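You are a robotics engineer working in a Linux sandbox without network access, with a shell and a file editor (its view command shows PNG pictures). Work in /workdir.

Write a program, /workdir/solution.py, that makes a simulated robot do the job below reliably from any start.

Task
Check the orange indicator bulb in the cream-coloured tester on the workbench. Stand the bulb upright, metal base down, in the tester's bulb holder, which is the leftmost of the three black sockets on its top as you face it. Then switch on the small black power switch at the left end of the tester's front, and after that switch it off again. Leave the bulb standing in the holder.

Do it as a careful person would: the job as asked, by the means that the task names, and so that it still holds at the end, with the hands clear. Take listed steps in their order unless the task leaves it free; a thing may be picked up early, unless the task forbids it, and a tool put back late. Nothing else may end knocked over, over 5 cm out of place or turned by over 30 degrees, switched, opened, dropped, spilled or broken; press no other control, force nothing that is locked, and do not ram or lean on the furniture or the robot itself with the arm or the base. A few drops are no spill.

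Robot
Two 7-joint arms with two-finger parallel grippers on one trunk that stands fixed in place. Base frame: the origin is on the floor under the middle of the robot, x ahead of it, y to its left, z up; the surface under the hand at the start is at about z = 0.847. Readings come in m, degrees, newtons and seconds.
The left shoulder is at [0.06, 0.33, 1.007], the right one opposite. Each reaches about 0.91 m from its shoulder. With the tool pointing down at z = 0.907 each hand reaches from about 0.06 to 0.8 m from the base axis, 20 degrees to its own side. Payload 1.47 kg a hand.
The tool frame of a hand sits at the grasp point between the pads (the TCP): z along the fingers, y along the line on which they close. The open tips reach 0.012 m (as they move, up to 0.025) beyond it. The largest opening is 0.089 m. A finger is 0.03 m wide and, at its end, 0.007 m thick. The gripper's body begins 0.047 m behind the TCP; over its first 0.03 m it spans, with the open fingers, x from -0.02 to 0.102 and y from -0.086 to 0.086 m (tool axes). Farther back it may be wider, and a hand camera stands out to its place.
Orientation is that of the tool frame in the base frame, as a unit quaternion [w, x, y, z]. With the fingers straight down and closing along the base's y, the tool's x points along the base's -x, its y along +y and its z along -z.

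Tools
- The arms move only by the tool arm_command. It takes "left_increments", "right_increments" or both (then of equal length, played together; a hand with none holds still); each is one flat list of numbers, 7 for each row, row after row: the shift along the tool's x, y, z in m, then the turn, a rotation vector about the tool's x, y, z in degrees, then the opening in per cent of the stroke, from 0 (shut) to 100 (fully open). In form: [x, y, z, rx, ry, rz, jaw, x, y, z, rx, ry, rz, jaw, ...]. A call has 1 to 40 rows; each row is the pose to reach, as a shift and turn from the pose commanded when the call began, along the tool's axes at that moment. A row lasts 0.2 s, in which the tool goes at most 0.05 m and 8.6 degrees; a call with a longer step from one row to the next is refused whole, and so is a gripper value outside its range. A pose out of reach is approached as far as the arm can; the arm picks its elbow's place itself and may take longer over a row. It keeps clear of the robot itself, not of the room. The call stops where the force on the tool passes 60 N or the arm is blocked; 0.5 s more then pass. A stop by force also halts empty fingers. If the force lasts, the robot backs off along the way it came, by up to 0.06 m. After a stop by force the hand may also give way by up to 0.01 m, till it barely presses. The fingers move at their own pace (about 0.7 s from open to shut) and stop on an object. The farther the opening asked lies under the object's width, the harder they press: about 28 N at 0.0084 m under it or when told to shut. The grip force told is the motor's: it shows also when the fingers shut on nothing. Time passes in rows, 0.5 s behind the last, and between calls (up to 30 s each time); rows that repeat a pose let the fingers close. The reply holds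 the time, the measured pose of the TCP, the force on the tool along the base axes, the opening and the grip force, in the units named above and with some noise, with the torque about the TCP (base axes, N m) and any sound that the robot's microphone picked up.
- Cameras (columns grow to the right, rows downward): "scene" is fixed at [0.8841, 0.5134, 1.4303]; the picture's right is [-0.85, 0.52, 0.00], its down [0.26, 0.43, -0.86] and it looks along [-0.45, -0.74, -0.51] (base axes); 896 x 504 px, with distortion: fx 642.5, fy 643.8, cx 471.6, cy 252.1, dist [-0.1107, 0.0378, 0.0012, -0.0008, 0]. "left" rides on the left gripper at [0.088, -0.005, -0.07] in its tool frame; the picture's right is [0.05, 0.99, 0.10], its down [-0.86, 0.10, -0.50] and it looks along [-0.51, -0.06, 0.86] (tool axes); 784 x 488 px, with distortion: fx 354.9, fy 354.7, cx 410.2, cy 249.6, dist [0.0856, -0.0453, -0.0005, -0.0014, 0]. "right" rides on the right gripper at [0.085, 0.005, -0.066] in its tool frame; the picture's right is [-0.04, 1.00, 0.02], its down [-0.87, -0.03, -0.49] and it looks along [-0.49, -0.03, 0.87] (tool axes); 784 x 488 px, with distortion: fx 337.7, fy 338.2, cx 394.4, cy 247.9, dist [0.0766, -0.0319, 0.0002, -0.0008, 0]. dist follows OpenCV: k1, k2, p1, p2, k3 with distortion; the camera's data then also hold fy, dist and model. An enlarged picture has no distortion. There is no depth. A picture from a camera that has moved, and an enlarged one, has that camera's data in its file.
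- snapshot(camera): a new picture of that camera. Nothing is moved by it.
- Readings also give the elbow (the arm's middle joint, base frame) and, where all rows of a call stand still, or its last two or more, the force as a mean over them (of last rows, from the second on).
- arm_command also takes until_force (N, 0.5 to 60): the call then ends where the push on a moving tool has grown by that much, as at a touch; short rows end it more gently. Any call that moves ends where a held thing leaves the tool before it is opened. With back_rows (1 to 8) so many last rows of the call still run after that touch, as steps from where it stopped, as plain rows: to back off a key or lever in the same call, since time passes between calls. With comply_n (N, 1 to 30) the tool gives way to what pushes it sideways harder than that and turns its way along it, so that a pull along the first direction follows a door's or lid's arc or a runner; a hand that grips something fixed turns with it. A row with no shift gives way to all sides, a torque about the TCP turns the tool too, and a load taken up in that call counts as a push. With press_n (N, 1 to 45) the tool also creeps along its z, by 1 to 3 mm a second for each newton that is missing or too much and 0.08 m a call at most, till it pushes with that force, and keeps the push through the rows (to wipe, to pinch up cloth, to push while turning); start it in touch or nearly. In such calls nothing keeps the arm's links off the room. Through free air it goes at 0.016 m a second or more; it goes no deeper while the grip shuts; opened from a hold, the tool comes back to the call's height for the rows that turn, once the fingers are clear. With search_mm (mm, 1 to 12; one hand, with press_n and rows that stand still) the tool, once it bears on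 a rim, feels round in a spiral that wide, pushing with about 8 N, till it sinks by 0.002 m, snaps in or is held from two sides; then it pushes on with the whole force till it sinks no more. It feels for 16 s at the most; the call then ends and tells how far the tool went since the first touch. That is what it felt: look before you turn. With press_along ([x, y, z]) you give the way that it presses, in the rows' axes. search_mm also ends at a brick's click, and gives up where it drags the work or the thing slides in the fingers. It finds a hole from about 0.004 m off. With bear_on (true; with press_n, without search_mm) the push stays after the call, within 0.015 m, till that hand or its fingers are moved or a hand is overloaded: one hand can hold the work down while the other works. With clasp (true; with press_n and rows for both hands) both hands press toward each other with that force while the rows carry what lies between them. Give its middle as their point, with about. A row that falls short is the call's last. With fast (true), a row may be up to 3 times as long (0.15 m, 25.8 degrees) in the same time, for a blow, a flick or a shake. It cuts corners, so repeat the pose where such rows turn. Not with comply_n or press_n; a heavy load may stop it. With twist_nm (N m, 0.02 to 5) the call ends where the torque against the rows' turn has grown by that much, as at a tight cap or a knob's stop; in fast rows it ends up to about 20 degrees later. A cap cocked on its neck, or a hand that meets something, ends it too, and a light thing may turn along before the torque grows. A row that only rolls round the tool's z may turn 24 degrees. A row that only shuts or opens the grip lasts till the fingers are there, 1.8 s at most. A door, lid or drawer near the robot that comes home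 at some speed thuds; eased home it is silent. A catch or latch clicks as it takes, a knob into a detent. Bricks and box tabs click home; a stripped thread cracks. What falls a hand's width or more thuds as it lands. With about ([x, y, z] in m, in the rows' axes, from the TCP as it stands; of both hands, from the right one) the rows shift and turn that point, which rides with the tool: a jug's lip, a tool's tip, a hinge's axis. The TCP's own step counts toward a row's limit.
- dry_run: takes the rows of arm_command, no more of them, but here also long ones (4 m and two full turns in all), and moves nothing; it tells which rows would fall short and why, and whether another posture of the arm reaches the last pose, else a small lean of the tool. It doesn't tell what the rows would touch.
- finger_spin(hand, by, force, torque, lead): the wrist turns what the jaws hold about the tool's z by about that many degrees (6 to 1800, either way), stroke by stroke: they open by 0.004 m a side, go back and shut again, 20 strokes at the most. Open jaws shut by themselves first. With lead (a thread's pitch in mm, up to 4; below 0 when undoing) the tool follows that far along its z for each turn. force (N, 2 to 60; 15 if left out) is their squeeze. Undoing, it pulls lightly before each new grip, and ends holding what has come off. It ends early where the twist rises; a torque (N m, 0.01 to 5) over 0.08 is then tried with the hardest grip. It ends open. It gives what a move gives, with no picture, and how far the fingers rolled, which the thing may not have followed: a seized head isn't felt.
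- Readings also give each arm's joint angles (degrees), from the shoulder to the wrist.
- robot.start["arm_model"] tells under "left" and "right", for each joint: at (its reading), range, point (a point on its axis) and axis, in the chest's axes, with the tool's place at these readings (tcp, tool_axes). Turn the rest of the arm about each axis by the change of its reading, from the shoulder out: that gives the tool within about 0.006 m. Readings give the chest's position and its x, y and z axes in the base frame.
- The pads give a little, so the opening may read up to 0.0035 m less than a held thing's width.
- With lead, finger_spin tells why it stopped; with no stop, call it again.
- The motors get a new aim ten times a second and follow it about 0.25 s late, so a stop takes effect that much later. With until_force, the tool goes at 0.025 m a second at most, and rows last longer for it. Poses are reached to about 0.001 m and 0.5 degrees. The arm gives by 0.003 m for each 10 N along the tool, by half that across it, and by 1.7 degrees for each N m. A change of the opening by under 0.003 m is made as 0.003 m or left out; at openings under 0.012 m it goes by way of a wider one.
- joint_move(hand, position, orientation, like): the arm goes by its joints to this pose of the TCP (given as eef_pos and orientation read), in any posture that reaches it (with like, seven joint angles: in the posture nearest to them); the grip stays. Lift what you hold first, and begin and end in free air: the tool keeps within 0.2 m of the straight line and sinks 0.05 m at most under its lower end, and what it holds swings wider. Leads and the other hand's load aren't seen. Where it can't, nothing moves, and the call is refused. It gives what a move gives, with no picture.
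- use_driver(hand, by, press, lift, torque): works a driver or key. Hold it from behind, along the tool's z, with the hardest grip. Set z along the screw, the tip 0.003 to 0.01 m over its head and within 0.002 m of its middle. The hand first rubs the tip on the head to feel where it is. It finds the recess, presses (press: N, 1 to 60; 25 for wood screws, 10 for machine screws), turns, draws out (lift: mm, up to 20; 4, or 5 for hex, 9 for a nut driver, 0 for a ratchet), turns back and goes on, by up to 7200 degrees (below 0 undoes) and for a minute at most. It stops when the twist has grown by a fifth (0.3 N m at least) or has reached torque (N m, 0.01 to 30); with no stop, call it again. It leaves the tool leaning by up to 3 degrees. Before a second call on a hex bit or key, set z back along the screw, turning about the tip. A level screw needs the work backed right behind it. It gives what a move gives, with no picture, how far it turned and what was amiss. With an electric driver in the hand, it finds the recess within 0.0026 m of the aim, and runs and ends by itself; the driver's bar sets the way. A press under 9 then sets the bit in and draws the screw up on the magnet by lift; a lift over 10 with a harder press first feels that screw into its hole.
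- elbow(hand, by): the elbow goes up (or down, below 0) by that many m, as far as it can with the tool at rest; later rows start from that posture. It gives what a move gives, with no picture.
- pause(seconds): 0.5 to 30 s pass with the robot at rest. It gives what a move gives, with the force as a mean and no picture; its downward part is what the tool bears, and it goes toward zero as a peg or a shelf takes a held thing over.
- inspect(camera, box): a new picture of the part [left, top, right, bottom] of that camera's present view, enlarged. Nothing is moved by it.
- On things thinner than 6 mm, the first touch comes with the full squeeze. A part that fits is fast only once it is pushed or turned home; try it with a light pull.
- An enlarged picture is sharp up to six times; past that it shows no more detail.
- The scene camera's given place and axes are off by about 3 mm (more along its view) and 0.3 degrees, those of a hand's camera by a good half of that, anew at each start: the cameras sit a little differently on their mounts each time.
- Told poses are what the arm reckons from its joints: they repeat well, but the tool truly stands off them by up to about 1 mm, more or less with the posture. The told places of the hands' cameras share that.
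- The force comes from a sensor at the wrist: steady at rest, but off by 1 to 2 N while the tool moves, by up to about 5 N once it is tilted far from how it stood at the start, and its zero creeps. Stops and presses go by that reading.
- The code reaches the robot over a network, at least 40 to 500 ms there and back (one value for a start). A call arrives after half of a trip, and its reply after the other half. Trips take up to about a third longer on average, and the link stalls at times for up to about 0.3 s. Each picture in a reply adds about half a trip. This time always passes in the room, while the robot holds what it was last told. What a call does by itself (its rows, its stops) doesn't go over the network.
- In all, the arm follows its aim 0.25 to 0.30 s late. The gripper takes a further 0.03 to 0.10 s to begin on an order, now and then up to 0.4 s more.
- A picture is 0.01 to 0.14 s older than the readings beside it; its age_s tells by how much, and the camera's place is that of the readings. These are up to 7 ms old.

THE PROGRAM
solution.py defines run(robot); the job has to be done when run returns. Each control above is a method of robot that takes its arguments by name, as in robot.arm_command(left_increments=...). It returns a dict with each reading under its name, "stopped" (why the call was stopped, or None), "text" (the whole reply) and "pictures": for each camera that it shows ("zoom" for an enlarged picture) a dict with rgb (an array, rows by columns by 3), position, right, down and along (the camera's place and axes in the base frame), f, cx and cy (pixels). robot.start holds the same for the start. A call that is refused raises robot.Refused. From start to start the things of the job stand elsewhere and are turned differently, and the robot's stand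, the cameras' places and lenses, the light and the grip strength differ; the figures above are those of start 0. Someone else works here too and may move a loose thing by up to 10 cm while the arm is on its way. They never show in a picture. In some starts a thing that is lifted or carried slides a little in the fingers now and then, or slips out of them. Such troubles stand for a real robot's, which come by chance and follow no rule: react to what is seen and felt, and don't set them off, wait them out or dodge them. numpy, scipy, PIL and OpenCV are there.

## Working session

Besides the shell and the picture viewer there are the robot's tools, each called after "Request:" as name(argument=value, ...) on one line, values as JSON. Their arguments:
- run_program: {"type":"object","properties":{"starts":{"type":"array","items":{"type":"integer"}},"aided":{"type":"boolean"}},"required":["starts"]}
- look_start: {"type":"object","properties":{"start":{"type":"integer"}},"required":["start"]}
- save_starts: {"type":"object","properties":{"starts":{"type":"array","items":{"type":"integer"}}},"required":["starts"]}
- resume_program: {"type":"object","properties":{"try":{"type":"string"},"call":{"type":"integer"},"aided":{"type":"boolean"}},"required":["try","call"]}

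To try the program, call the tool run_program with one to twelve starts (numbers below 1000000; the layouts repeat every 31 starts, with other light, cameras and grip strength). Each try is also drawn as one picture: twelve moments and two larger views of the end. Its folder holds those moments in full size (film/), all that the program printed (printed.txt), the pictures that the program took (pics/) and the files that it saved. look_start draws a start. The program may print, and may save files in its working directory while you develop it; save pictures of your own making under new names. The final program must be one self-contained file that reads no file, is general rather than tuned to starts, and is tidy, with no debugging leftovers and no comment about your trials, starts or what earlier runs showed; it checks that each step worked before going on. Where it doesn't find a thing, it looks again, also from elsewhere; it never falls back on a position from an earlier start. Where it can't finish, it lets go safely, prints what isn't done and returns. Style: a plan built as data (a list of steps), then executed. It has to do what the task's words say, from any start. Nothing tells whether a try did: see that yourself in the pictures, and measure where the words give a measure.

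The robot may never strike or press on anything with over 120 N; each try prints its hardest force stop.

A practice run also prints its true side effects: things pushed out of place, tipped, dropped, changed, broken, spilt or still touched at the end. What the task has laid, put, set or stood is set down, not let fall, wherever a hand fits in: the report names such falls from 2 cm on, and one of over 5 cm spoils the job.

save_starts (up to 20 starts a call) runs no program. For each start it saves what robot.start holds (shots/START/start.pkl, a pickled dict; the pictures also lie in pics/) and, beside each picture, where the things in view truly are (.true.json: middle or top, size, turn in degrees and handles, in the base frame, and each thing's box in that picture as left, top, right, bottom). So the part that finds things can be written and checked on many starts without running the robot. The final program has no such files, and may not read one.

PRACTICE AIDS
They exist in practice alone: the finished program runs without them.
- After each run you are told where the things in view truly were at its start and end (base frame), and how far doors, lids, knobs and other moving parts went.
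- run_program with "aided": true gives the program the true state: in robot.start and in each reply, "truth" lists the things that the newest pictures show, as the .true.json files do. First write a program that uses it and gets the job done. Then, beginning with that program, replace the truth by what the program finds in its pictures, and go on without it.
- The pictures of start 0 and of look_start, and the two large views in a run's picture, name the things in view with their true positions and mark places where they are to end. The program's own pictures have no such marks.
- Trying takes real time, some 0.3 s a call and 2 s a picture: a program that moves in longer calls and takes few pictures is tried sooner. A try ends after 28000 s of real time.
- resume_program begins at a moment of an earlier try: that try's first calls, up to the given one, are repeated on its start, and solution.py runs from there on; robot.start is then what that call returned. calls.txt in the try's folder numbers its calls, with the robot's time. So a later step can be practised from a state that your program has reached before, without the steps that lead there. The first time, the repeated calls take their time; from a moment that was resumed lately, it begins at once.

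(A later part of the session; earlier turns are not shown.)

Request:
run_program(starts=[310,313,316,319,322,324,326,327,328,329,330,317])

```text
start 310: the program ran to its end; ended at 153 s after 97 calls; force stops 0; side effects: none; picture: runs/029_start310/film.png
truly, at the start (base frame, m): indicator bulb middle [0.608, -0.12, 0.871], turned 127.0 degrees; bulb holder top [0.775, -0.058, 0.935], turned -95.0 degrees; tester power switch middle [0.693, -0.035, 0.894], turned to 0.0 degrees (shut 0.0, open 50.0); relay middle [0.547, -0.17, 0.86], turned -37.0 degrees; fuse middle [0.597, -0.06, 0.85], turned 29.0 degrees; relay middle [0.599, -0.292, 0.86], turned -51.0 degrees; tail light bulb middle [0.64, -0.014, 0.871], turned -141.0 degrees; continuity test button middle [0.679, -0.24, 0.882], slid to -0.0 (shut 0.0, open 0.006); tail light bulb middle [0.631, 0.052, 0.871], turned -54.0 degrees; main bench second drawer middle [0.462, -0.139, 0.715], slid to 0.0 (shut 0.0, open 0.34); injector tester bleed valve middle [0.621, -0.4, 0.879], turned to 90.0 degrees (shut 0.0, open 90.0); diesel injector middle [0.595, -0.41, 0.859], turned -5.0 degrees; scorched fuse middle [0.692, -0.06, 0.85], turned 42.0 degrees
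truly, at the end (base frame, m): indicator bulb middle [0.775, -0.058, 0.959], turned 137.0 degrees; bulb holder top [0.775, -0.058, 0.935], turned -95.0 degrees; tester power switch middle [0.693, -0.035, 0.894], turned to 0.0 degrees (shut 0.0, open 50.0); tail light bulb middle [0.631, 0.052, 0.871], turned -54.0 degrees; tail light bulb middle [0.64, -0.014, 0.871], turned -141.0 degrees; chamber pressure dial middle [0.707, 0.109, 0.895], turned to 0.0 degrees (shut 0.0, open 180.0); fuse middle [0.597, -0.06, 0.85], turned 29.0 degrees; scorched fuse middle [0.692, -0.06, 0.85], turned 42.0 degrees; relay middle [0.547, -0.17, 0.86], turned -37.0 degrees; continuity test button middle [0.679, -0.24, 0.882], slid to -0.0 (shut 0.0, open 0.006); new spark plug middle [0.654, 0.295, 0.856], turned -3.0 degrees; relay middle [0.599, -0.292, 0.86], turned -51.0 degrees
truly, parts that move: tester power switch turns from 0 (shut) to 50 (open) degrees: 0 at the start, 0 to 50 on the way, 0 at the end; continuity test button slides from 0 (shut) to 6 (open) mm: -0 at the start, -0 to -0 on the way, -0 at the end; main bench second drawer slides from 0 (shut) to 340 (open) mm: 0 at the start, 0 to 0 on the way, 0 at the end; injector tester bleed valve turns from 0 (shut) to 90 (open) degrees: 90 at the start, 90 to 90 on the way, 90 at the end; chamber pressure dial turns from 0 (shut) to 180 (open) degrees: 0 at the start, 0 to 0 on the way, 0 at the end; spark test button slides from 0 (shut) to 6 (open) mm: -0 at the start, -0 to -0 on the way, -0 at the end; injector tester lever turns from 0 (shut) to 35 (open) degrees: -0 at the start, -0 to -0 on the way, -0 at the end
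Done: the bulb stands in the holder; the tester was switched on and off.

start 313: the program ran to its end; ended at 154 s after 93 calls; force stops 0; side effects: none; picture: runs/029_start313/film.png
truly, at the start (base frame, m): indicator bulb middle [0.472, -0.206, 0.871], turned 109.0 degrees; bulb holder top [0.741, -0.104, 0.935], turned -87.0 degrees; tester power switch middle [0.657, -0.092, 0.894], turned to 0.0 degrees (shut 0.0, open 50.0); tail light bulb middle [0.606, -0.021, 0.871], turned -38.0 degrees; chamber pressure dial middle [0.651, 0.053, 0.895], turned to 0.0 degrees (shut 0.0, open 180.0); tail light bulb middle [0.609, -0.07, 0.871], turned -74.0 degrees; fuse middle [0.563, -0.133, 0.85], turned 106.0 degrees; new spark plug middle [0.573, 0.229, 0.856], turned 5.0 degrees; spark test button middle [0.65, 0.178, 0.897], slid to -0.0 (shut 0.0, open 0.006); relay middle [0.552, -0.303, 0.86], turned -133.0 degrees; new spark plug middle [0.571, 0.279, 0.856], turned -2.0 degrees; relay middle [0.624, -0.256, 0.86], turned -98.0 degrees; scorched fuse middle [0.655, -0.189, 0.85], turned 145.0 degrees; continuity test button middle [0.671, -0.297, 0.882], slid to -0.0 (shut 0.0, open 0.006); main bench second drawer middle [0.442, -0.227, 0.715], slid to 0.0 (shut 0.0, open 0.34)
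truly, at the end (base frame, m): indicator bulb middle [0.741, -0.104, 0.959], turned 121.0 degrees; bulb holder top [0.741, -0.104, 0.935], turned -87.0 degrees; tester power switch middle [0.657, -0.092, 0.894], turned to 0.0 degrees (shut 0.0, open 50.0); chamber pressure dial middle [0.651, 0.053, 0.895], turned to 0.0 degrees (shut 0.0, open 180.0); tail light bulb middle [0.606, -0.021, 0.871], turned -38.0 degrees; tail light bulb middle [0.609, -0.07, 0.871], turned -74.0 degrees; spark test button middle [0.65, 0.178, 0.897], slid to -0.0 (shut 0.0, open 0.006); fuse middle [0.563, -0.133, 0.85], turned 106.0 degrees; scorched fuse middle [0.655, -0.189, 0.85], turned 145.0 degrees; new spark plug middle [0.573, 0.229, 0.856], turned 5.0 degrees; relay middle [0.624, -0.256, 0.86], turned -98.0 degrees; new spark plug middle [0.571, 0.279, 0.856], turned -2.0 degrees; continuity test button middle [0.671, -0.297, 0.882], slid to -0.0 (shut 0.0, open 0.006); relay middle [0.552, -0.303, 0.86], turned -133.0 degrees
truly, parts that move: tester power switch turns from 0 (shut) to 50 (open) degrees: 0 at the start, 0 to 50 on the way, 0 at the end; chamber pressure dial turns from 0 (shut) to 180 (open) degrees: 0 at the start, 0 to 0 on the way, 0 at the end; spark test button slides from 0 (shut) to 6 (open) mm: -0 at the start, -0 to -0 on the way, -0 at the end; continuity test button slides from 0 (shut) to 6 (open) mm: -0 at the start, -0 to -0 on the way, -0 at the end; main bench second drawer slides from 0 (shut) to 340 (open) mm: 0 at the start, 0 to 0 on the way, 0 at the end; injector tester bleed valve turns from 0 (shut) to 90 (open) degrees: 90 at the start, 90 to 90 on the way, 90 at the end
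Could not pick up the bulb: the bulb is no longer where it was
Done: the bulb stands in the holder; the tester was switched on and off.

start 316: the program ran to its end; ended at 167 s after 116 calls; force stops 0; side effects: none; picture: runs/029_start316/film.png
truly, at the start (base frame, m): indicator bulb middle [0.288, -0.115, 0.874], turned -176.0 degrees; bulb holder top [0.714, 0.074, 0.938], turned -91.0 degrees; tester power switch middle [0.63, 0.09, 0.897], turned to 0.0 degrees (shut 0.0, open 50.0); relay middle [0.516, -0.058, 0.864], turned -52.0 degrees; tail light bulb middle [0.576, 0.166, 0.874], turned -91.0 degrees; tail light bulb middle [0.58, 0.118, 0.874], turned -86.0 degrees; continuity test button middle [0.632, -0.115, 0.885], slid to -0.0 (shut 0.0, open 0.006); fuse middle [0.574, 0.068, 0.853], turned 59.0 degrees; injector tester bleed valve middle [0.587, -0.279, 0.882], turned to 90.0 degrees (shut 0.0, open 90.0); chamber pressure dial middle [0.634, 0.235, 0.898], turned to 0.0 degrees (shut 0.0, open 180.0); relay middle [0.619, -0.087, 0.864], turned -102.0 degrees; diesel injector middle [0.562, -0.292, 0.862], turned -1.0 degrees; scorched fuse middle [0.607, -0.029, 0.853], turned 98.0 degrees; spark test button middle [0.64, 0.36, 0.9], slid to -0.0 (shut 0.0, open 0.006); injector tester lever middle [0.678, -0.438, 1.072], turned to -0.0 degrees (shut 0.0, open 35.0)
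truly, at the end (base frame, m): indicator bulb middle [0.715, 0.073, 0.962], turned -132.0 degrees; bulb holder top [0.714, 0.074, 0.938], turned -91.0 degrees; tester power switch middle [0.63, 0.09, 0.897], turned to 0.0 degrees (shut 0.0, open 50.0); tail light bulb middle [0.576, 0.166, 0.874], turned -91.0 degrees; tail light bulb middle [0.58, 0.118, 0.874], turned -86.0 degrees; chamber pressure dial middle [0.634, 0.235, 0.898], turned to 0.0 degrees (shut 0.0, open 180.0); fuse middle [0.574, 0.068, 0.853], turned 59.0 degrees; spark test button middle [0.64, 0.36, 0.9], slid to -0.0 (shut 0.0, open 0.006); relay middle [0.516, -0.058, 0.864], turned -52.0 degrees; scorched fuse middle [0.607, -0.029, 0.853], turned 98.0 degrees; relay middle [0.619, -0.087, 0.864], turned -102.0 degrees; continuity test button middle [0.632, -0.115, 0.885], slid to -0.0 (shut 0.0, open 0.006); new spark plug middle [0.566, 0.416, 0.859], turned 1.0 degrees; new spark plug middle [0.567, 0.466, 0.859], turned -6.0 degrees
truly, parts that move: tester power switch turns from 0 (shut) to 50 (open) degrees: 0 at the start, 0 to 50 on the way, 0 at the end; continuity test button slides from 0 (shut) to 6 (open) mm: -0 at the start, -0 to -0 on the way, -0 at the end; injector tester bleed valve turns from 0 (shut) to 90 (open) degrees: 90 at the start, 90 to 90 on the way, 90 at the end; chamber pressure dial turns from 0 (shut) to 180 (open) degrees: 0 at the start, 0 to 0 on the way, 0 at the end; spark test button slides from 0 (shut) to 6 (open) mm: -0 at the start, -0 to -0 on the way, -0 at the end; injector tester lever turns from 0 (shut) to 35 (open) degrees: -0 at the start, -0 to -0 on the way, -0 at the end; main bench second drawer slides from 0 (shut) to 340 (open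) mm: 0 at the start, 0 to 0 on the way, 0 at the end
Could not pick up the bulb: the bulb is no longer where it was
Done: the bulb stands in the holder; the tester was switched on and off.

start 319: the program ran to its end; ended at 149 s after 85 calls; force stops 0; side effects: none; picture: runs/029_start319/film.png
truly, at the start (base frame, m): indicator bulb middle [0.272, -0.261, 0.869], turned -159.0 degrees; bulb holder top [0.736, -0.054, 0.933], turned -92.0 degrees; tester power switch middle [0.652, -0.036, 0.892], turned to 0.0 degrees (shut 0.0, open 50.0); tail light bulb middle [0.599, 0.042, 0.869], turned -92.0 degrees; tail light bulb middle [0.598, -0.003, 0.869], turned -85.0 degrees; chamber pressure dial middle [0.659, 0.109, 0.893], turned to 0.0 degrees (shut 0.0, open 180.0); spark test button middle [0.668, 0.234, 0.895], slid to -0.0 (shut 0.0, open 0.006); new spark plug middle [0.596, 0.292, 0.854], turned 0.0 degrees; relay middle [0.564, -0.209, 0.86], turned 30.0 degrees; relay middle [0.563, -0.283, 0.86], turned -59.0 degrees; new spark plug middle [0.598, 0.342, 0.854], turned -7.0 degrees
truly, at the end (base frame, m): indicator bulb middle [0.736, -0.055, 0.957], turned 174.0 degrees; bulb holder top [0.736, -0.054, 0.933], turned -92.0 degrees; tester power switch middle [0.652, -0.036, 0.892], turned to 0.0 degrees (shut 0.0, open 50.0); tail light bulb middle [0.599, 0.042, 0.869], turned -92.0 degrees; chamber pressure dial middle [0.659, 0.109, 0.893], turned to 0.0 degrees (shut 0.0, open 180.0); tail light bulb middle [0.598, -0.003, 0.869], turned -85.0 degrees; fuse middle [0.609, -0.126, 0.848], turned 80.0 degrees; relay middle [0.564, -0.209, 0.86], turned 30.0 degrees; new spark plug middle [0.596,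 0.292, 0.854], turned 0.0 degrees; continuity test button middle [0.649, -0.241, 0.88], slid to -0.0 (shut 0.0, open 0.006); new spark plug middle [0.598, 0.342, 0.854], turned -7.0 degrees; relay middle [0.563, -0.283, 0.86], turned -59.0 degrees
truly, parts that move: tester power switch turns from 0 (shut) to 50 (open) degrees: 0 at the start, 0 to 50 on the way, 0 at the end; chamber pressure dial turns from 0 (shut) to 180 (open) degrees: 0 at the start, 0 to 0 on the way, 0 at the end; spark test button slides from 0 (shut) to 6 (open) mm: -0 at the start, -0 to -0 on the way, -0 at the end; continuity test button slides from 0 (shut) to 6 (open) mm: -0 at the start, -0 to -0 on the way, -0 at the end; main bench second drawer slides from 0 (shut) to 340 (open) mm: 0 at the start, 0 to 0 on the way, 0 at the end; injector tester bleed valve turns from 0 (shut) to 90 (open) degrees: 90 at the start, 90 to 90 on the way, 90 at the end; injector tester lever turns from 0 (shut) to 35 (open) degrees: -0 at the start, -0 to -0 on the way, -0 at the end
Done: the bulb stands in the holder; the tester was switched on and off.

start 322: the program ran to its end; ended at 159 s after 98 calls; force stops 0; side effects: none; picture: runs/029_start322/film.png
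truly, at the start (base frame, m): indicator bulb middle [0.428, -0.146, 0.865], turned -134.0 degrees; bulb holder top [0.717, 0.033, 0.929], turned -86.0 degrees; tester power switch middle [0.632, 0.042, 0.888], turned to 0.0 degrees (shut 0.0, open 50.0); relay middle [0.541, -0.143, 0.855], turned -72.0 degrees; scorched fuse middle [0.583, -0.065, 0.844], turned 145.0 degrees; relay middle [0.602, -0.195, 0.855], turned -88.0 degrees; continuity test button middle [0.651, -0.162, 0.876], slid to -0.0 (shut 0.0, open 0.006); tail light bulb middle [0.56, 0.111, 0.865], turned -130.0 degrees; tail light bulb middle [0.581, 0.057, 0.865], turned -25.0 degrees; chamber pressure dial middle [0.623, 0.187, 0.889], turned to 0.0 degrees (shut 0.0, open 180.0); injector tester bleed valve middle [0.619, -0.329, 0.873], turned to 90.0 degrees (shut 0.0, open 90.0); diesel injector middle [0.596, -0.343, 0.853], turned 4.0 degrees; fuse middle [0.631, 0.026, 0.844], turned 77.0 degrees; main bench second drawer middle [0.421, -0.097, 0.709], slid to 0.0 (shut 0.0, open 0.34); spark test button middle [0.619, 0.312, 0.891], slid to -0.0 (shut 0.0, open 0.006)
truly, at the end (base frame, m): indicator bulb middle [0.717, 0.033, 0.953], turned -106.0 degrees; bulb holder top [0.717, 0.033, 0.929], turned -86.0 degrees; tester power switch middle [0.632, 0.042, 0.888], turned to 0.0 degrees (shut 0.0, open 50.0); tail light bulb middle [0.56, 0.111, 0.865], turned -130.0 degrees; chamber pressure dial middle [0.623, 0.187, 0.889], turned to 0.0 degrees (shut 0.0, open 180.0); tail light bulb middle [0.581, 0.057, 0.865], turned -25.0 degrees; fuse middle [0.631, 0.026, 0.844], turned 77.0 degrees; scorched fuse middle [0.583, -0.065, 0.844], turned 145.0 degrees; new spark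 plug middle [0.542, 0.362, 0.85], turned 6.0 degrees; relay middle [0.541, -0.143, 0.855], turned -72.0 degrees; continuity test button middle [0.651, -0.162, 0.876], slid to -0.0 (shut 0.0, open 0.006); new spark plug middle [0.538, 0.412, 0.85], turned -1.0 degrees; relay middle [0.602, -0.195, 0.855], turned -88.0 degrees
truly, parts that move: tester power switch turns from 0 (shut) to 50 (open) degrees: 0 at the start, 0 to 50 on the way, 0 at the end; continuity test button slides from 0 (shut) to 6 (open) mm: -0 at the start, -0 to -0 on the way, -0 at the end; chamber pressure dial turns from 0 (shut) to 180 (open) degrees: 0 at the start, 0 to 0 on the way, 0 at the end; injector tester bleed valve turns from 0 (shut) to 90 (open) degrees: 90 at the start, 90 to 90 on the way, 90 at the end; main bench second drawer slides from 0 (shut) to 340 (open) mm: 0 at the start, 0 to 0 on the way, 0 at the end; spark test button slides from 0 (shut) to 6 (open) mm: -0 at the start, -0 to -0 on the way, -0 at the end; injector tester lever turns from 0 (shut) to 35 (open) degrees: -0 at the start, -0 to -0 on the way, -0 at the end
Done: the bulb stands in the holder; the tester was switched on and off.

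start 324: the program ran to its end; ended at 166 s after 105 calls; force stops 0; side effects: none; picture: runs/029_start324/film.png
truly, at the start (base frame, m): indicator bulb middle [0.471, -0.153, 0.866], turned -119.0 degrees; bulb holder top [0.729, 0.001, 0.93], turned -85.0 degrees; tester power switch middle [0.644, 0.008, 0.889], turned to 0.0 degrees (shut 0.0, open 50.0); relay middle [0.538, -0.232, 0.857], turned -98.0 degrees; tail light bulb middle [0.583, 0.089, 0.866], turned -124.0 degrees; tail light bulb middle [0.576, 0.028, 0.866], turned -65.0 degrees; chamber pressure dial middle [0.633, 0.153, 0.89], turned to 0.0 degrees (shut 0.0, open 180.0); scorched fuse middle [0.566, -0.081, 0.845], turned 115.0 degrees; fuse middle [0.552, -0.027, 0.845], turned 77.0 degrees; spark test button middle [0.627, 0.278, 0.892], slid to -0.0 (shut 0.0, open 0.006); continuity test button middle [0.667, -0.195, 0.877], slid to -0.0 (shut 0.0, open 0.006); relay middle [0.646, -0.166, 0.857], turned -129.0 degrees
truly, at the end (base frame, m): indicator bulb middle [0.73, 0.001, 0.954], turned -103.0 degrees; bulb holder top [0.729, 0.001, 0.93], turned -85.0 degrees; tester power switch middle [0.644, 0.008, 0.889], turned to 0.0 degrees (shut 0.0, open 50.0); chamber pressure dial middle [0.633, 0.153, 0.89], turned to 0.0 degrees (shut 0.0, open 180.0); tail light bulb middle [0.583, 0.089, 0.866], turned -124.0 degrees; tail light bulb middle [0.576, 0.028, 0.866], turned -65.0 degrees; fuse middle [0.552, -0.027, 0.845], turned 77.0 degrees; scorched fuse middle [0.566, -0.081, 0.845], turned 115.0 degrees; relay middle [0.646, -0.166, 0.857], turned -129.0 degrees; continuity test button middle [0.667, -0.195, 0.877], slid to -0.0 (shut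 0.0, open 0.006); relay middle [0.538, -0.232, 0.857], turned -98.0 degrees
truly, parts that move: tester power switch turns from 0 (shut) to 50 (open) degrees: 0 at the start, 0 to 50 on the way, 0 at the end; chamber pressure dial turns from 0 (shut) to 180 (open) degrees: 0 at the start, 0 to 0 on the way, 0 at the end; spark test button slides from 0 (shut) to 6 (open) mm: -0 at the start, -0 to -0 on the way, -0 at the end; continuity test button slides from 0 (shut) to 6 (open) mm: -0 at the start, -0 to -0 on the way, -0 at the end; main bench second drawer slides from 0 (shut) to 340 (open) mm: 0 at the start, 0 to 0 on the way, 0 at the end; injector tester bleed valve turns from 0 (shut) to 90 (open) degrees: 90 at the start, 90 to 90 on the way, 90 at the end; injector tester lever turns from 0 (shut) to 35 (open) degrees: -0 at the start, -0 to -0 on the way, -0 at the end
Could not pick up the bulb: the bulb is no longer where it was
Done: the bulb stands in the holder; the tester was switched on and off.

start 326: the program ran to its end; ended at 130 s after 86 calls; force stops 0; side effects: none; picture: runs/029_start326/film.png
truly, at the start (base frame, m): indicator bulb middle [0.42, -0.09, 0.875], turned -9.0 degrees; bulb holder top [0.716, 0.135, 0.939], turned -91.0 degrees; tester power switch middle [0.632, 0.152, 0.898], turned to 0.0 degrees (shut 0.0, open 50.0); relay middle [0.512, 0.038, 0.866], turned -7.0 degrees; tail light bulb middle [0.585, 0.183, 0.875], turned -140.0 degrees; fuse middle [0.547, 0.105, 0.854], turned 138.0 degrees; tail light bulb middle [0.581, 0.236, 0.875], turned -48.0 degrees; scorched fuse middle [0.598, 0.118, 0.854], turned 32.0 degrees; chamber pressure dial middle [0.637, 0.297, 0.899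], turned to 0.0 degrees (shut 0.0, open 180.0); relay middle [0.532, -0.056, 0.866], turned -132.0 degrees; continuity test button middle [0.633, -0.053, 0.886], slid to -0.0 (shut 0.0, open 0.006); injector tester bleed valve middle [0.586, -0.217, 0.883], turned to 90.0 degrees (shut 0.0, open 90.0); diesel injector middle [0.562, -0.229, 0.863], turned -1.0 degrees; main bench second drawer middle [0.409, 0.031, 0.719], slid to 0.0 (shut 0.0, open 0.34); spark test button middle [0.643, 0.421, 0.901], slid to -0.0 (shut 0.0, open 0.006); injector tester lever middle [0.676, -0.376, 1.074], turned to -0.0 degrees (shut 0.0, open 35.0)
truly, at the end (base frame, m): indicator bulb middle [0.716, 0.135, 0.963], turned 17.0 degrees; bulb holder top [0.716, 0.135, 0.939], turned -91.0 degrees; tester power switch middle [0.632, 0.152, 0.898], turned to 0.0 degrees (shut 0.0, open 50.0); tail light bulb middle [0.585, 0.183, 0.875], turned -140.0 degrees; tail light bulb middle [0.581, 0.236, 0.875], turned -48.0 degrees; chamber pressure dial middle [0.637, 0.297, 0.899], turned to 0.0 degrees (shut 0.0, open 180.0); fuse middle [0.547, 0.105, 0.854], turned 138.0 degrees; scorched fuse middle [0.598, 0.118, 0.854], turned 32.0 degrees; relay middle [0.512, 0.038, 0.866], turned -7.0 degrees; continuity test button middle [0.633, -0.053, 0.886], slid to -0.0 (shut 0.0, open 0.006); relay middle [0.532, -0.056, 0.866], turned -132.0 degrees; new spark plug middle [0.57, 0.478, 0.86], turned 1.0 degrees; new spark plug middle [0.572, 0.528, 0.86], turned -6.0 degrees
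truly, parts that move: tester power switch turns from 0 (shut) to 50 (open) degrees: 0 at the start, 0 to 50 on the way, 0 at the end; chamber pressure dial turns from 0 (shut) to 180 (open) degrees: 0 at the start, 0 to 0 on the way, 0 at the end; continuity test button slides from 0 (shut) to 6 (open) mm: -0 at the start, -0 to -0 on the way, -0 at the end; injector tester bleed valve turns from 0 (shut) to 90 (open) degrees: 90 at the start, 90 to 90 on the way, 90 at the end; main bench second drawer slides from 0 (shut) to 340 (open) mm: 0 at the start, 0 to 0 on the way, 0 at the end; spark test button slides from 0 (shut) to 6 (open) mm: -0 at the start, -0 to -0 on the way, -0 at the end; injector tester lever turns from 0 (shut) to 35 (open) degrees: -0 at the start, -0 to -0 on the way, -0 at the end
Done: the bulb stands in the holder; the tester was switched on and off.

start 327: the program ran to its end; ended at 146 s after 85 calls; force stops 0; side effects: none; picture: runs/029_start327/film.png
truly, at the start (base frame, m): indicator bulb middle [0.299, -0.165, 0.868], turned -69.0 degrees; bulb holder top [0.7, -0.121, 0.932], turned -97.0 degrees; tester power switch middle [0.619, -0.096, 0.891], turned to 0.0 degrees (shut 0.0, open 50.0); relay middle [0.489, -0.238, 0.858], turned -155.0 degrees; relay middle [0.547, -0.313, 0.858], turned -114.0 degrees; scorched fuse middle [0.498, -0.169, 0.847], turned 82.0 degrees; injector tester bleed valve middle [0.537, -0.459, 0.876], turned to 90.0 degrees (shut 0.0, open 90.0); continuity test button middle [0.599, -0.301, 0.879], slid to -0.0 (shut 0.0, open 0.006); diesel injector middle [0.511, -0.469, 0.856], turned -7.0 degrees; fuse middle [0.538, -0.178, 0.847], turned 76.0 degrees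; tail light bulb middle [0.567, -0.002, 0.868], turned -154.0 degrees; chamber pressure dial middle [0.637, 0.047, 0.892], turned to 0.0 degrees (shut 0.0, open 180.0); tail light bulb middle [0.562, -0.066, 0.868], turned -35.0 degrees; spark test button middle [0.656, 0.171, 0.894], slid to -0.0 (shut 0.0, open 0.006); new spark plug middle [0.589, 0.234, 0.853], turned -5.0 degrees; injector tester lever middle [0.611, -0.626, 1.066], turned to -0.0 degrees (shut 0.0, open 35.0)
truly, at the end (base frame, m): indicator bulb middle [0.701, -0.122, 0.956], turned -40.0 degrees; bulb holder top [0.7, -0.121, 0.932], turned -97.0 degrees; tester power switch middle [0.619, -0.096, 0.89], turned to 0.0 degrees (shut 0.0, open 50.0); tail light bulb middle [0.567, -0.002, 0.868], turned -154.0 degrees; chamber pressure dial middle [0.637, 0.047, 0.892], turned to 0.0 degrees (shut 0.0, open 180.0); tail light bulb middle [0.562, -0.066, 0.868], turned -35.0 degrees; scorched fuse middle [0.498, -0.169, 0.847], turned 82.0 degrees; fuse middle [0.538, -0.178, 0.847], turned 76.0 degrees; relay middle [0.489, -0.238, 0.858], turned -155.0 degrees; new spark plug middle [0.589, 0.234, 0.853], turned -5.0 degrees; continuity test button middle [0.599, -0.301, 0.879], slid to -0.0 (shut 0.0, open 0.006); new spark plug middle [0.595, 0.284, 0.853], turned -12.0 degrees; relay middle [0.547, -0.313, 0.858], turned -114.0 degrees; injector tester lever middle [0.611, -0.626, 1.066], turned to -0.0 degrees (shut 0.0, open 35.0)
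truly, parts that move: tester power switch turns from 0 (shut) to 50 (open) degrees: 0 at the start, 0 to 50 on the way, 0 at the end; injector tester bleed valve turns from 0 (shut) to 90 (open) degrees: 90 at the start, 90 to 90 on the way, 90 at the end; continuity test button slides from 0 (shut) to 6 (open) mm: -0 at the start, -0 to -0 on the way, -0 at the end; chamber pressure dial turns from 0 (shut) to 180 (open) degrees: 0 at the start, 0 to 0 on the way, 0 at the end; spark test button slides from 0 (shut) to 6 (open) mm: -0 at the start, -0 to -0 on the way, -0 at the end; injector tester lever turns from 0 (shut) to 35 (open) degrees: -0 at the start, -0 to -0 on the way, -0 at the end; main bench second drawer slides from 0 (shut) to 340 (open) mm: 0 at the start, 0 to 0 on the way, 0 at the end
Done: the bulb stands in the holder; the tester was switched on and off.

start 328: the program ran to its end; ended at 180 s after 116 calls; force stops 0; side effects: none; picture: runs/029_start328/film.png
truly, at the start (base frame, m): indicator bulb middle [0.631, 0.027, 0.881], turned -41.0 degrees; bulb holder top [0.706, -0.04, 0.945], turned -94.0 degrees; tester power switch middle [0.623, -0.02, 0.903], turned to 0.0 degrees (shut 0.0, open 50.0); relay middle [0.544, -0.118, 0.871], turned -150.0 degrees; fuse middle [0.513, -0.048, 0.86], turned 144.0 degrees; new spark plug middle [0.515, 0.276, 0.866], turned -39.0 degrees; tail light bulb middle [0.576, 0.066, 0.881], turned -102.0 degrees; relay middle [0.583, -0.252, 0.871], turned -75.0 degrees; continuity test button middle [0.616, -0.225, 0.892], slid to -0.0 (shut 0.0, open 0.006); chamber pressure dial middle [0.633, 0.124, 0.905], turned to 0.0 degrees (shut 0.0, open 180.0); tail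 light bulb middle [0.581, 0.012, 0.881], turned -40.0 degrees; scorched fuse middle [0.605, -0.138, 0.86], turned 59.0 degrees; spark test button middle [0.645, 0.249, 0.907], slid to -0.0 (shut 0.0, open 0.006); injector tester bleed valve middle [0.562, -0.387, 0.889], turned to 90.0 degrees (shut 0.0, open 90.0); diesel injector middle [0.537, -0.398, 0.869], turned -4.0 degrees; new spark plug middle [0.578, 0.359, 0.866], turned -9.0 degrees
truly, at the end (base frame, m): indicator bulb middle [0.707, -0.041, 0.969], turned -65.0 degrees; bulb holder top [0.706, -0.04, 0.945], turned -94.0 degrees; tester power switch middle [0.623, -0.02, 0.903], turned to 0.0 degrees (shut 0.0, open 50.0); tail light bulb middle [0.576, 0.066, 0.881], turned -102.0 degrees; chamber pressure dial middle [0.633, 0.124, 0.905], turned to 0.0 degrees (shut 0.0, open 180.0); tail light bulb middle [0.581, 0.012, 0.881], turned -40.0 degrees; fuse middle [0.513, -0.048, 0.86], turned 144.0 degrees; spark test button middle [0.645, 0.249, 0.907], slid to -0.0 (shut 0.0, open 0.006); relay middle [0.544, -0.118, 0.871], turned -150.0 degrees; scorched fuse middle [0.605, -0.138, 0.86], turned 59.0 degrees; new spark plug middle [0.515, 0.276, 0.866], turned -39.0 degrees; continuity test button middle [0.616, -0.225, 0.892], slid to -0.0 (shut 0.0, open 0.006); new spark plug middle [0.578, 0.359, 0.866], turned -9.0 degrees; relay middle [0.583, -0.252, 0.871], turned -75.0 degrees
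truly, parts that move: tester power switch turns from 0 (shut) to 50 (open) degrees: 0 at the start, 0 to 50 on the way, 0 at the end; continuity test button slides from 0 (shut) to 6 (open) mm: -0 at the start, -0 to -0 on the way, -0 at the end; chamber pressure dial turns from 0 (shut) to 180 (open) degrees: 0 at the start, 0 to 0 on the way, 0 at the end; spark test button slides from 0 (shut) to 6 (open) mm: -0 at the start, -0 to -0 on the way, -0 at the end; injector tester bleed valve turns from 0 (shut) to 90 (open) degrees: 90 at the start, 90 to 90 on the way, 90 at the end; injector tester lever turns from 0 (shut) to 35 (open) degrees: -0 at the start, -0 to -0 on the way, -0 at the end
Could not pick up the bulb: the bulb is no longer where it was
Done: the bulb stands in the holder; the tester was switched on and off.

start 329: the program ran to its end; ended at 143 s after 97 calls; force stops 0; side effects: none; picture: runs/029_start329/film.png
truly, at the start (base frame, m): indicator bulb middle [0.311, -0.274, 0.88], turned 61.0 degrees; bulb holder top [0.72, -0.045, 0.944], turned -87.0 degrees; tester power switch middle [0.636, -0.035, 0.903], turned to 0.0 degrees (shut 0.0, open 50.0); tail light bulb middle [0.576, 0.037, 0.88], turned -87.0 degrees; tail light bulb middle [0.588, -0.005, 0.88], turned -102.0 degrees; chamber pressure dial middle [0.629, 0.11, 0.904], turned to 0.0 degrees (shut 0.0, open 180.0); scorched fuse middle [0.564, -0.095, 0.859], turned 148.0 degrees; spark test button middle [0.626, 0.235, 0.906], slid to -0.0 (shut 0.0, open 0.006); relay middle [0.577, -0.244, 0.871], turned -147.0 degrees; relay middle [0.561, -0.305, 0.871], turned -92.0 degrees; fuse middle [0.631, -0.08, 0.859], turned 72.0 degrees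; new spark plug middle [0.55, 0.286, 0.865], turned 5.0 degrees
truly, at the end (base frame, m): indicator bulb middle [0.721, -0.046, 0.968], turned 90.0 degrees; bulb holder top [0.72, -0.045, 0.944], turned -87.0 degrees; tester power switch middle [0.636, -0.035, 0.903], turned to 0.0 degrees (shut 0.0, open 50.0); chamber pressure dial middle [0.629, 0.11, 0.904], turned to 0.0 degrees (shut 0.0, open 180.0); tail light bulb middle [0.576, 0.037, 0.88], turned -87.0 degrees; tail light bulb middle [0.588, -0.005, 0.88], turned -102.0 degrees; scorched fuse middle [0.564, -0.095, 0.859], turned 148.0 degrees; fuse middle [0.631, -0.08, 0.859], turned 72.0 degrees; continuity test button middle [0.652, -0.239, 0.891], slid to -0.0 (shut 0.0, open 0.006); relay middle [0.577, -0.244, 0.871], turned -147.0 degrees
truly, parts that move: tester power switch turns from 0 (shut) to 50 (open) degrees: 0 at the start, 0 to 50 on the way, 0 at the end; chamber pressure dial turns from 0 (shut) to 180 (open) degrees: 0 at the start, 0 to 0 on the way, 0 at the end; spark test button slides from 0 (shut) to 6 (open) mm: -0 at the start, -0 to -0 on the way, -0 at the end; continuity test button slides from 0 (shut) to 6 (open) mm: -0 at the start, -0 to -0 on the way, -0 at the end; main bench second drawer slides from 0 (shut) to 340 (open) mm: 0 at the start, 0 to 0 on the way, 0 at the end; injector tester bleed valve turns from 0 (shut) to 90 (open) degrees: 90 at the start, 90 to 90 on the way, 90 at the end; injector tester lever turns from 0 (shut) to 35 (open) degrees: -0 at the start, -0 to -0 on the way, -0 at the end
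Done: the bulb stands in the holder; the tester was switched on and off.

start 330: the program ran to its end; ended at 167 s after 105 calls; force stops 0; side effects: none; picture: runs/029_start330/film.png
truly, at the start (base frame, m): indicator bulb middle [0.336, -0.264, 0.873], turned -85.0 degrees; bulb holder top [0.751, 0.001, 0.938], turned -87.0 degrees; tester power switch middle [0.667, 0.012, 0.896], turned to 0.0 degrees (shut 0.0, open 50.0); tail light bulb middle [0.607, 0.084, 0.873], turned -87.0 degrees; tail light bulb middle [0.609, 0.039, 0.873], turned -80.0 degrees; fuse middle [0.57, -0.002, 0.852], turned 101.0 degrees; chamber pressure dial middle [0.66, 0.157, 0.898], turned to 0.0 degrees (shut 0.0, open 180.0); relay middle [0.581, -0.151, 0.863], turned -133.0 degrees; spark test button middle [0.657, 0.282, 0.9], slid to -0.0 (shut 0.0, open 0.006); new spark plug middle [0.58, 0.333, 0.859], turned 5.0 degrees; scorched fuse middle [0.649, -0.072, 0.852], turned 68.0 degrees; relay middle [0.656, -0.236, 0.863], turned -68.0 degrees; continuity test button middle [0.683, -0.193, 0.885], slid to -0.0 (shut 0.0, open 0.006); injector tester bleed valve middle [0.648, -0.359, 0.881], turned to 90.0 degrees (shut 0.0, open 90.0); diesel injector middle [0.625, -0.373, 0.862], turned 3.0 degrees
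truly, at the end (base frame, m): indicator bulb middle [0.751, 0.001, 0.961], turned -49.0 degrees; bulb holder top [0.751, 0.001, 0.938], turned -87.0 degrees; tester power switch middle [0.667, 0.012, 0.896], turned to 0.0 degrees (shut 0.0, open 50.0); tail light bulb middle [0.607, 0.084, 0.873], turned -87.0 degrees; chamber pressure dial middle [0.66, 0.157, 0.898], turned to 0.0 degrees (shut 0.0, open 180.0); tail light bulb middle [0.609, 0.039, 0.873], turned -80.0 degrees; fuse middle [0.57, -0.002, 0.852], turned 101.0 degrees; spark test button middle [0.657, 0.282, 0.9], slid to -0.0 (shut 0.0, open 0.006); scorched fuse middle [0.649, -0.072, 0.852], turned 68.0 degrees; relay middle [0.581, -0.151, 0.863], turned -133.0 degrees; new spark plug middle [0.58, 0.333, 0.859], turned 5.0 degrees; continuity test button middle [0.683, -0.193, 0.885], slid to -0.0 (shut 0.0, open 0.006); new spark plug middle [0.578, 0.383, 0.859], turned -2.0 degrees; relay middle [0.656, -0.236, 0.863], turned -68.0 degrees
truly, parts that move: tester power switch turns from 0 (shut) to 50 (open) degrees: 0 at the start, 0 to 50 on the way, 0 at the end; chamber pressure dial turns from 0 (shut) to 180 (open) degrees: 0 at the start, 0 to 0 on the way, 0 at the end; spark test button slides from 0 (shut) to 6 (open) mm: -0 at the start, -0 to -0 on the way, -0 at the end; continuity test button slides from 0 (shut) to 6 (open) mm: -0 at the start, -0 to -0 on the way, -0 at the end; injector tester bleed valve turns from 0 (shut) to 90 (open) degrees: 90 at the start, 90 to 90 on the way, 90 at the end; main bench second drawer slides from 0 (shut) to 340 (open) mm: 0 at the start, 0 to 0 on the way, 0 at the end; injector tester lever turns from 0 (shut) to 35 (open) degrees: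 -0 at the start, -0 to -0 on the way, -0 at the end
Could not pick up the bulb: the bulb is no longer where it was
Done: the bulb stands in the holder; the tester was switched on and off.

start 317: the program ran to its end; ended at 165 s after 117 calls; force stops 0; side effects: none; picture: runs/029_start317/film.png
truly, at the start (base frame, m): indicator bulb middle [0.408, -0.184, 0.864], turned 84.0 degrees; bulb holder top [0.789, 0.138, 0.928], turned -86.0 degrees; tester power switch middle [0.704, 0.147, 0.887], turned to 0.0 degrees (shut 0.0, open 50.0); relay middle [0.585, -0.062, 0.855], turned -74.0 degrees
truly, at the end (base frame, m): indicator bulb middle [0.789, 0.139, 0.952], turned 127.0 degrees; bulb holder top [0.789, 0.138, 0.928], turned -86.0 degrees; tester power switch middle [0.704, 0.147, 0.887], turned to 0.0 degrees (shut 0.0, open 50.0); tail light bulb middle [0.643, 0.218, 0.864], turned -86.0 degrees; tail light bulb middle [0.657, 0.165, 0.864], turned -114.0 degrees; chamber pressure dial middle [0.696, 0.292, 0.889], turned to 0.0 degrees (shut 0.0, open 180.0); fuse middle [0.632, 0.121, 0.843], turned 97.0 degrees; scorched fuse middle [0.624, 0.05, 0.843], turned 132.0 degrees; relay middle [0.703, -0.023, 0.855], turned -138.0 degrees; relay middle [0.585, -0.062, 0.855], turned -74.0 degrees; continuity test button middle [0.723, -0.057, 0.876], slid to -0.0 (shut 0.0, open 0.006); new spark plug middle [0.613, 0.466, 0.85], turned 6.0 degrees; new spark plug middle [0.61, 0.517, 0.85], turned -1.0 degrees
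truly, parts that move: tester power switch turns from 0 (shut) to 50 (open) degrees: 0 at the start, 0 to 50 on the way, 0 at the end; continuity test button slides from 0 (shut) to 6 (open) mm: -0 at the start, -0 to -0 on the way, -0 at the end; injector tester bleed valve turns from 0 (shut) to 90 (open) degrees: 90 at the start, 90 to 90 on the way, 90 at the end; main bench second drawer slides from 0 (shut) to 340 (open) mm: 0 at the start, 0 to 0 on the way, 0 at the end; chamber pressure dial turns from 0 (shut) to 180 (open) degrees: 0 at the start, 0 to 0 on the way, 0 at the end; spark test button slides from 0 (shut) to 6 (open) mm: -0 at the start, -0 to -0 on the way, -0 at the end; injector tester lever turns from 0 (shut) to 35 (open) degrees: -0 at the start, -0 to -0 on the way, -0 at the end; radiator cap tester bleed valve turns from 0 (shut) to 90 (open) degrees: 90 at the start, 90 to 90 on the way, 90 at the end
Could not pick up the bulb: the bulb is no longer where it was
Done: the bulb stands in the holder; the tester was switched on and off.
```

View /workdir/runs/029_start328/film.png

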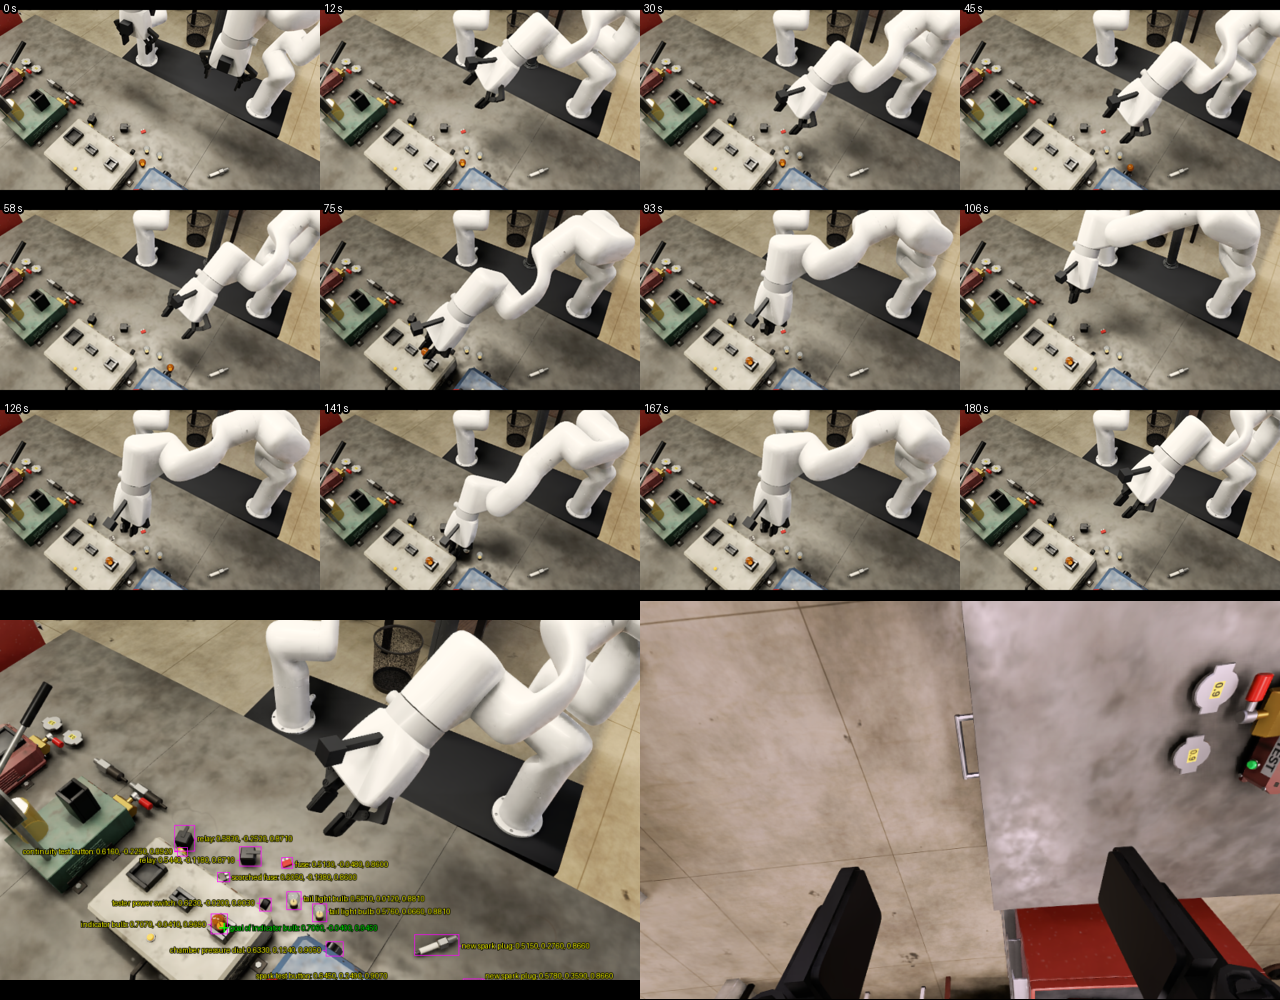

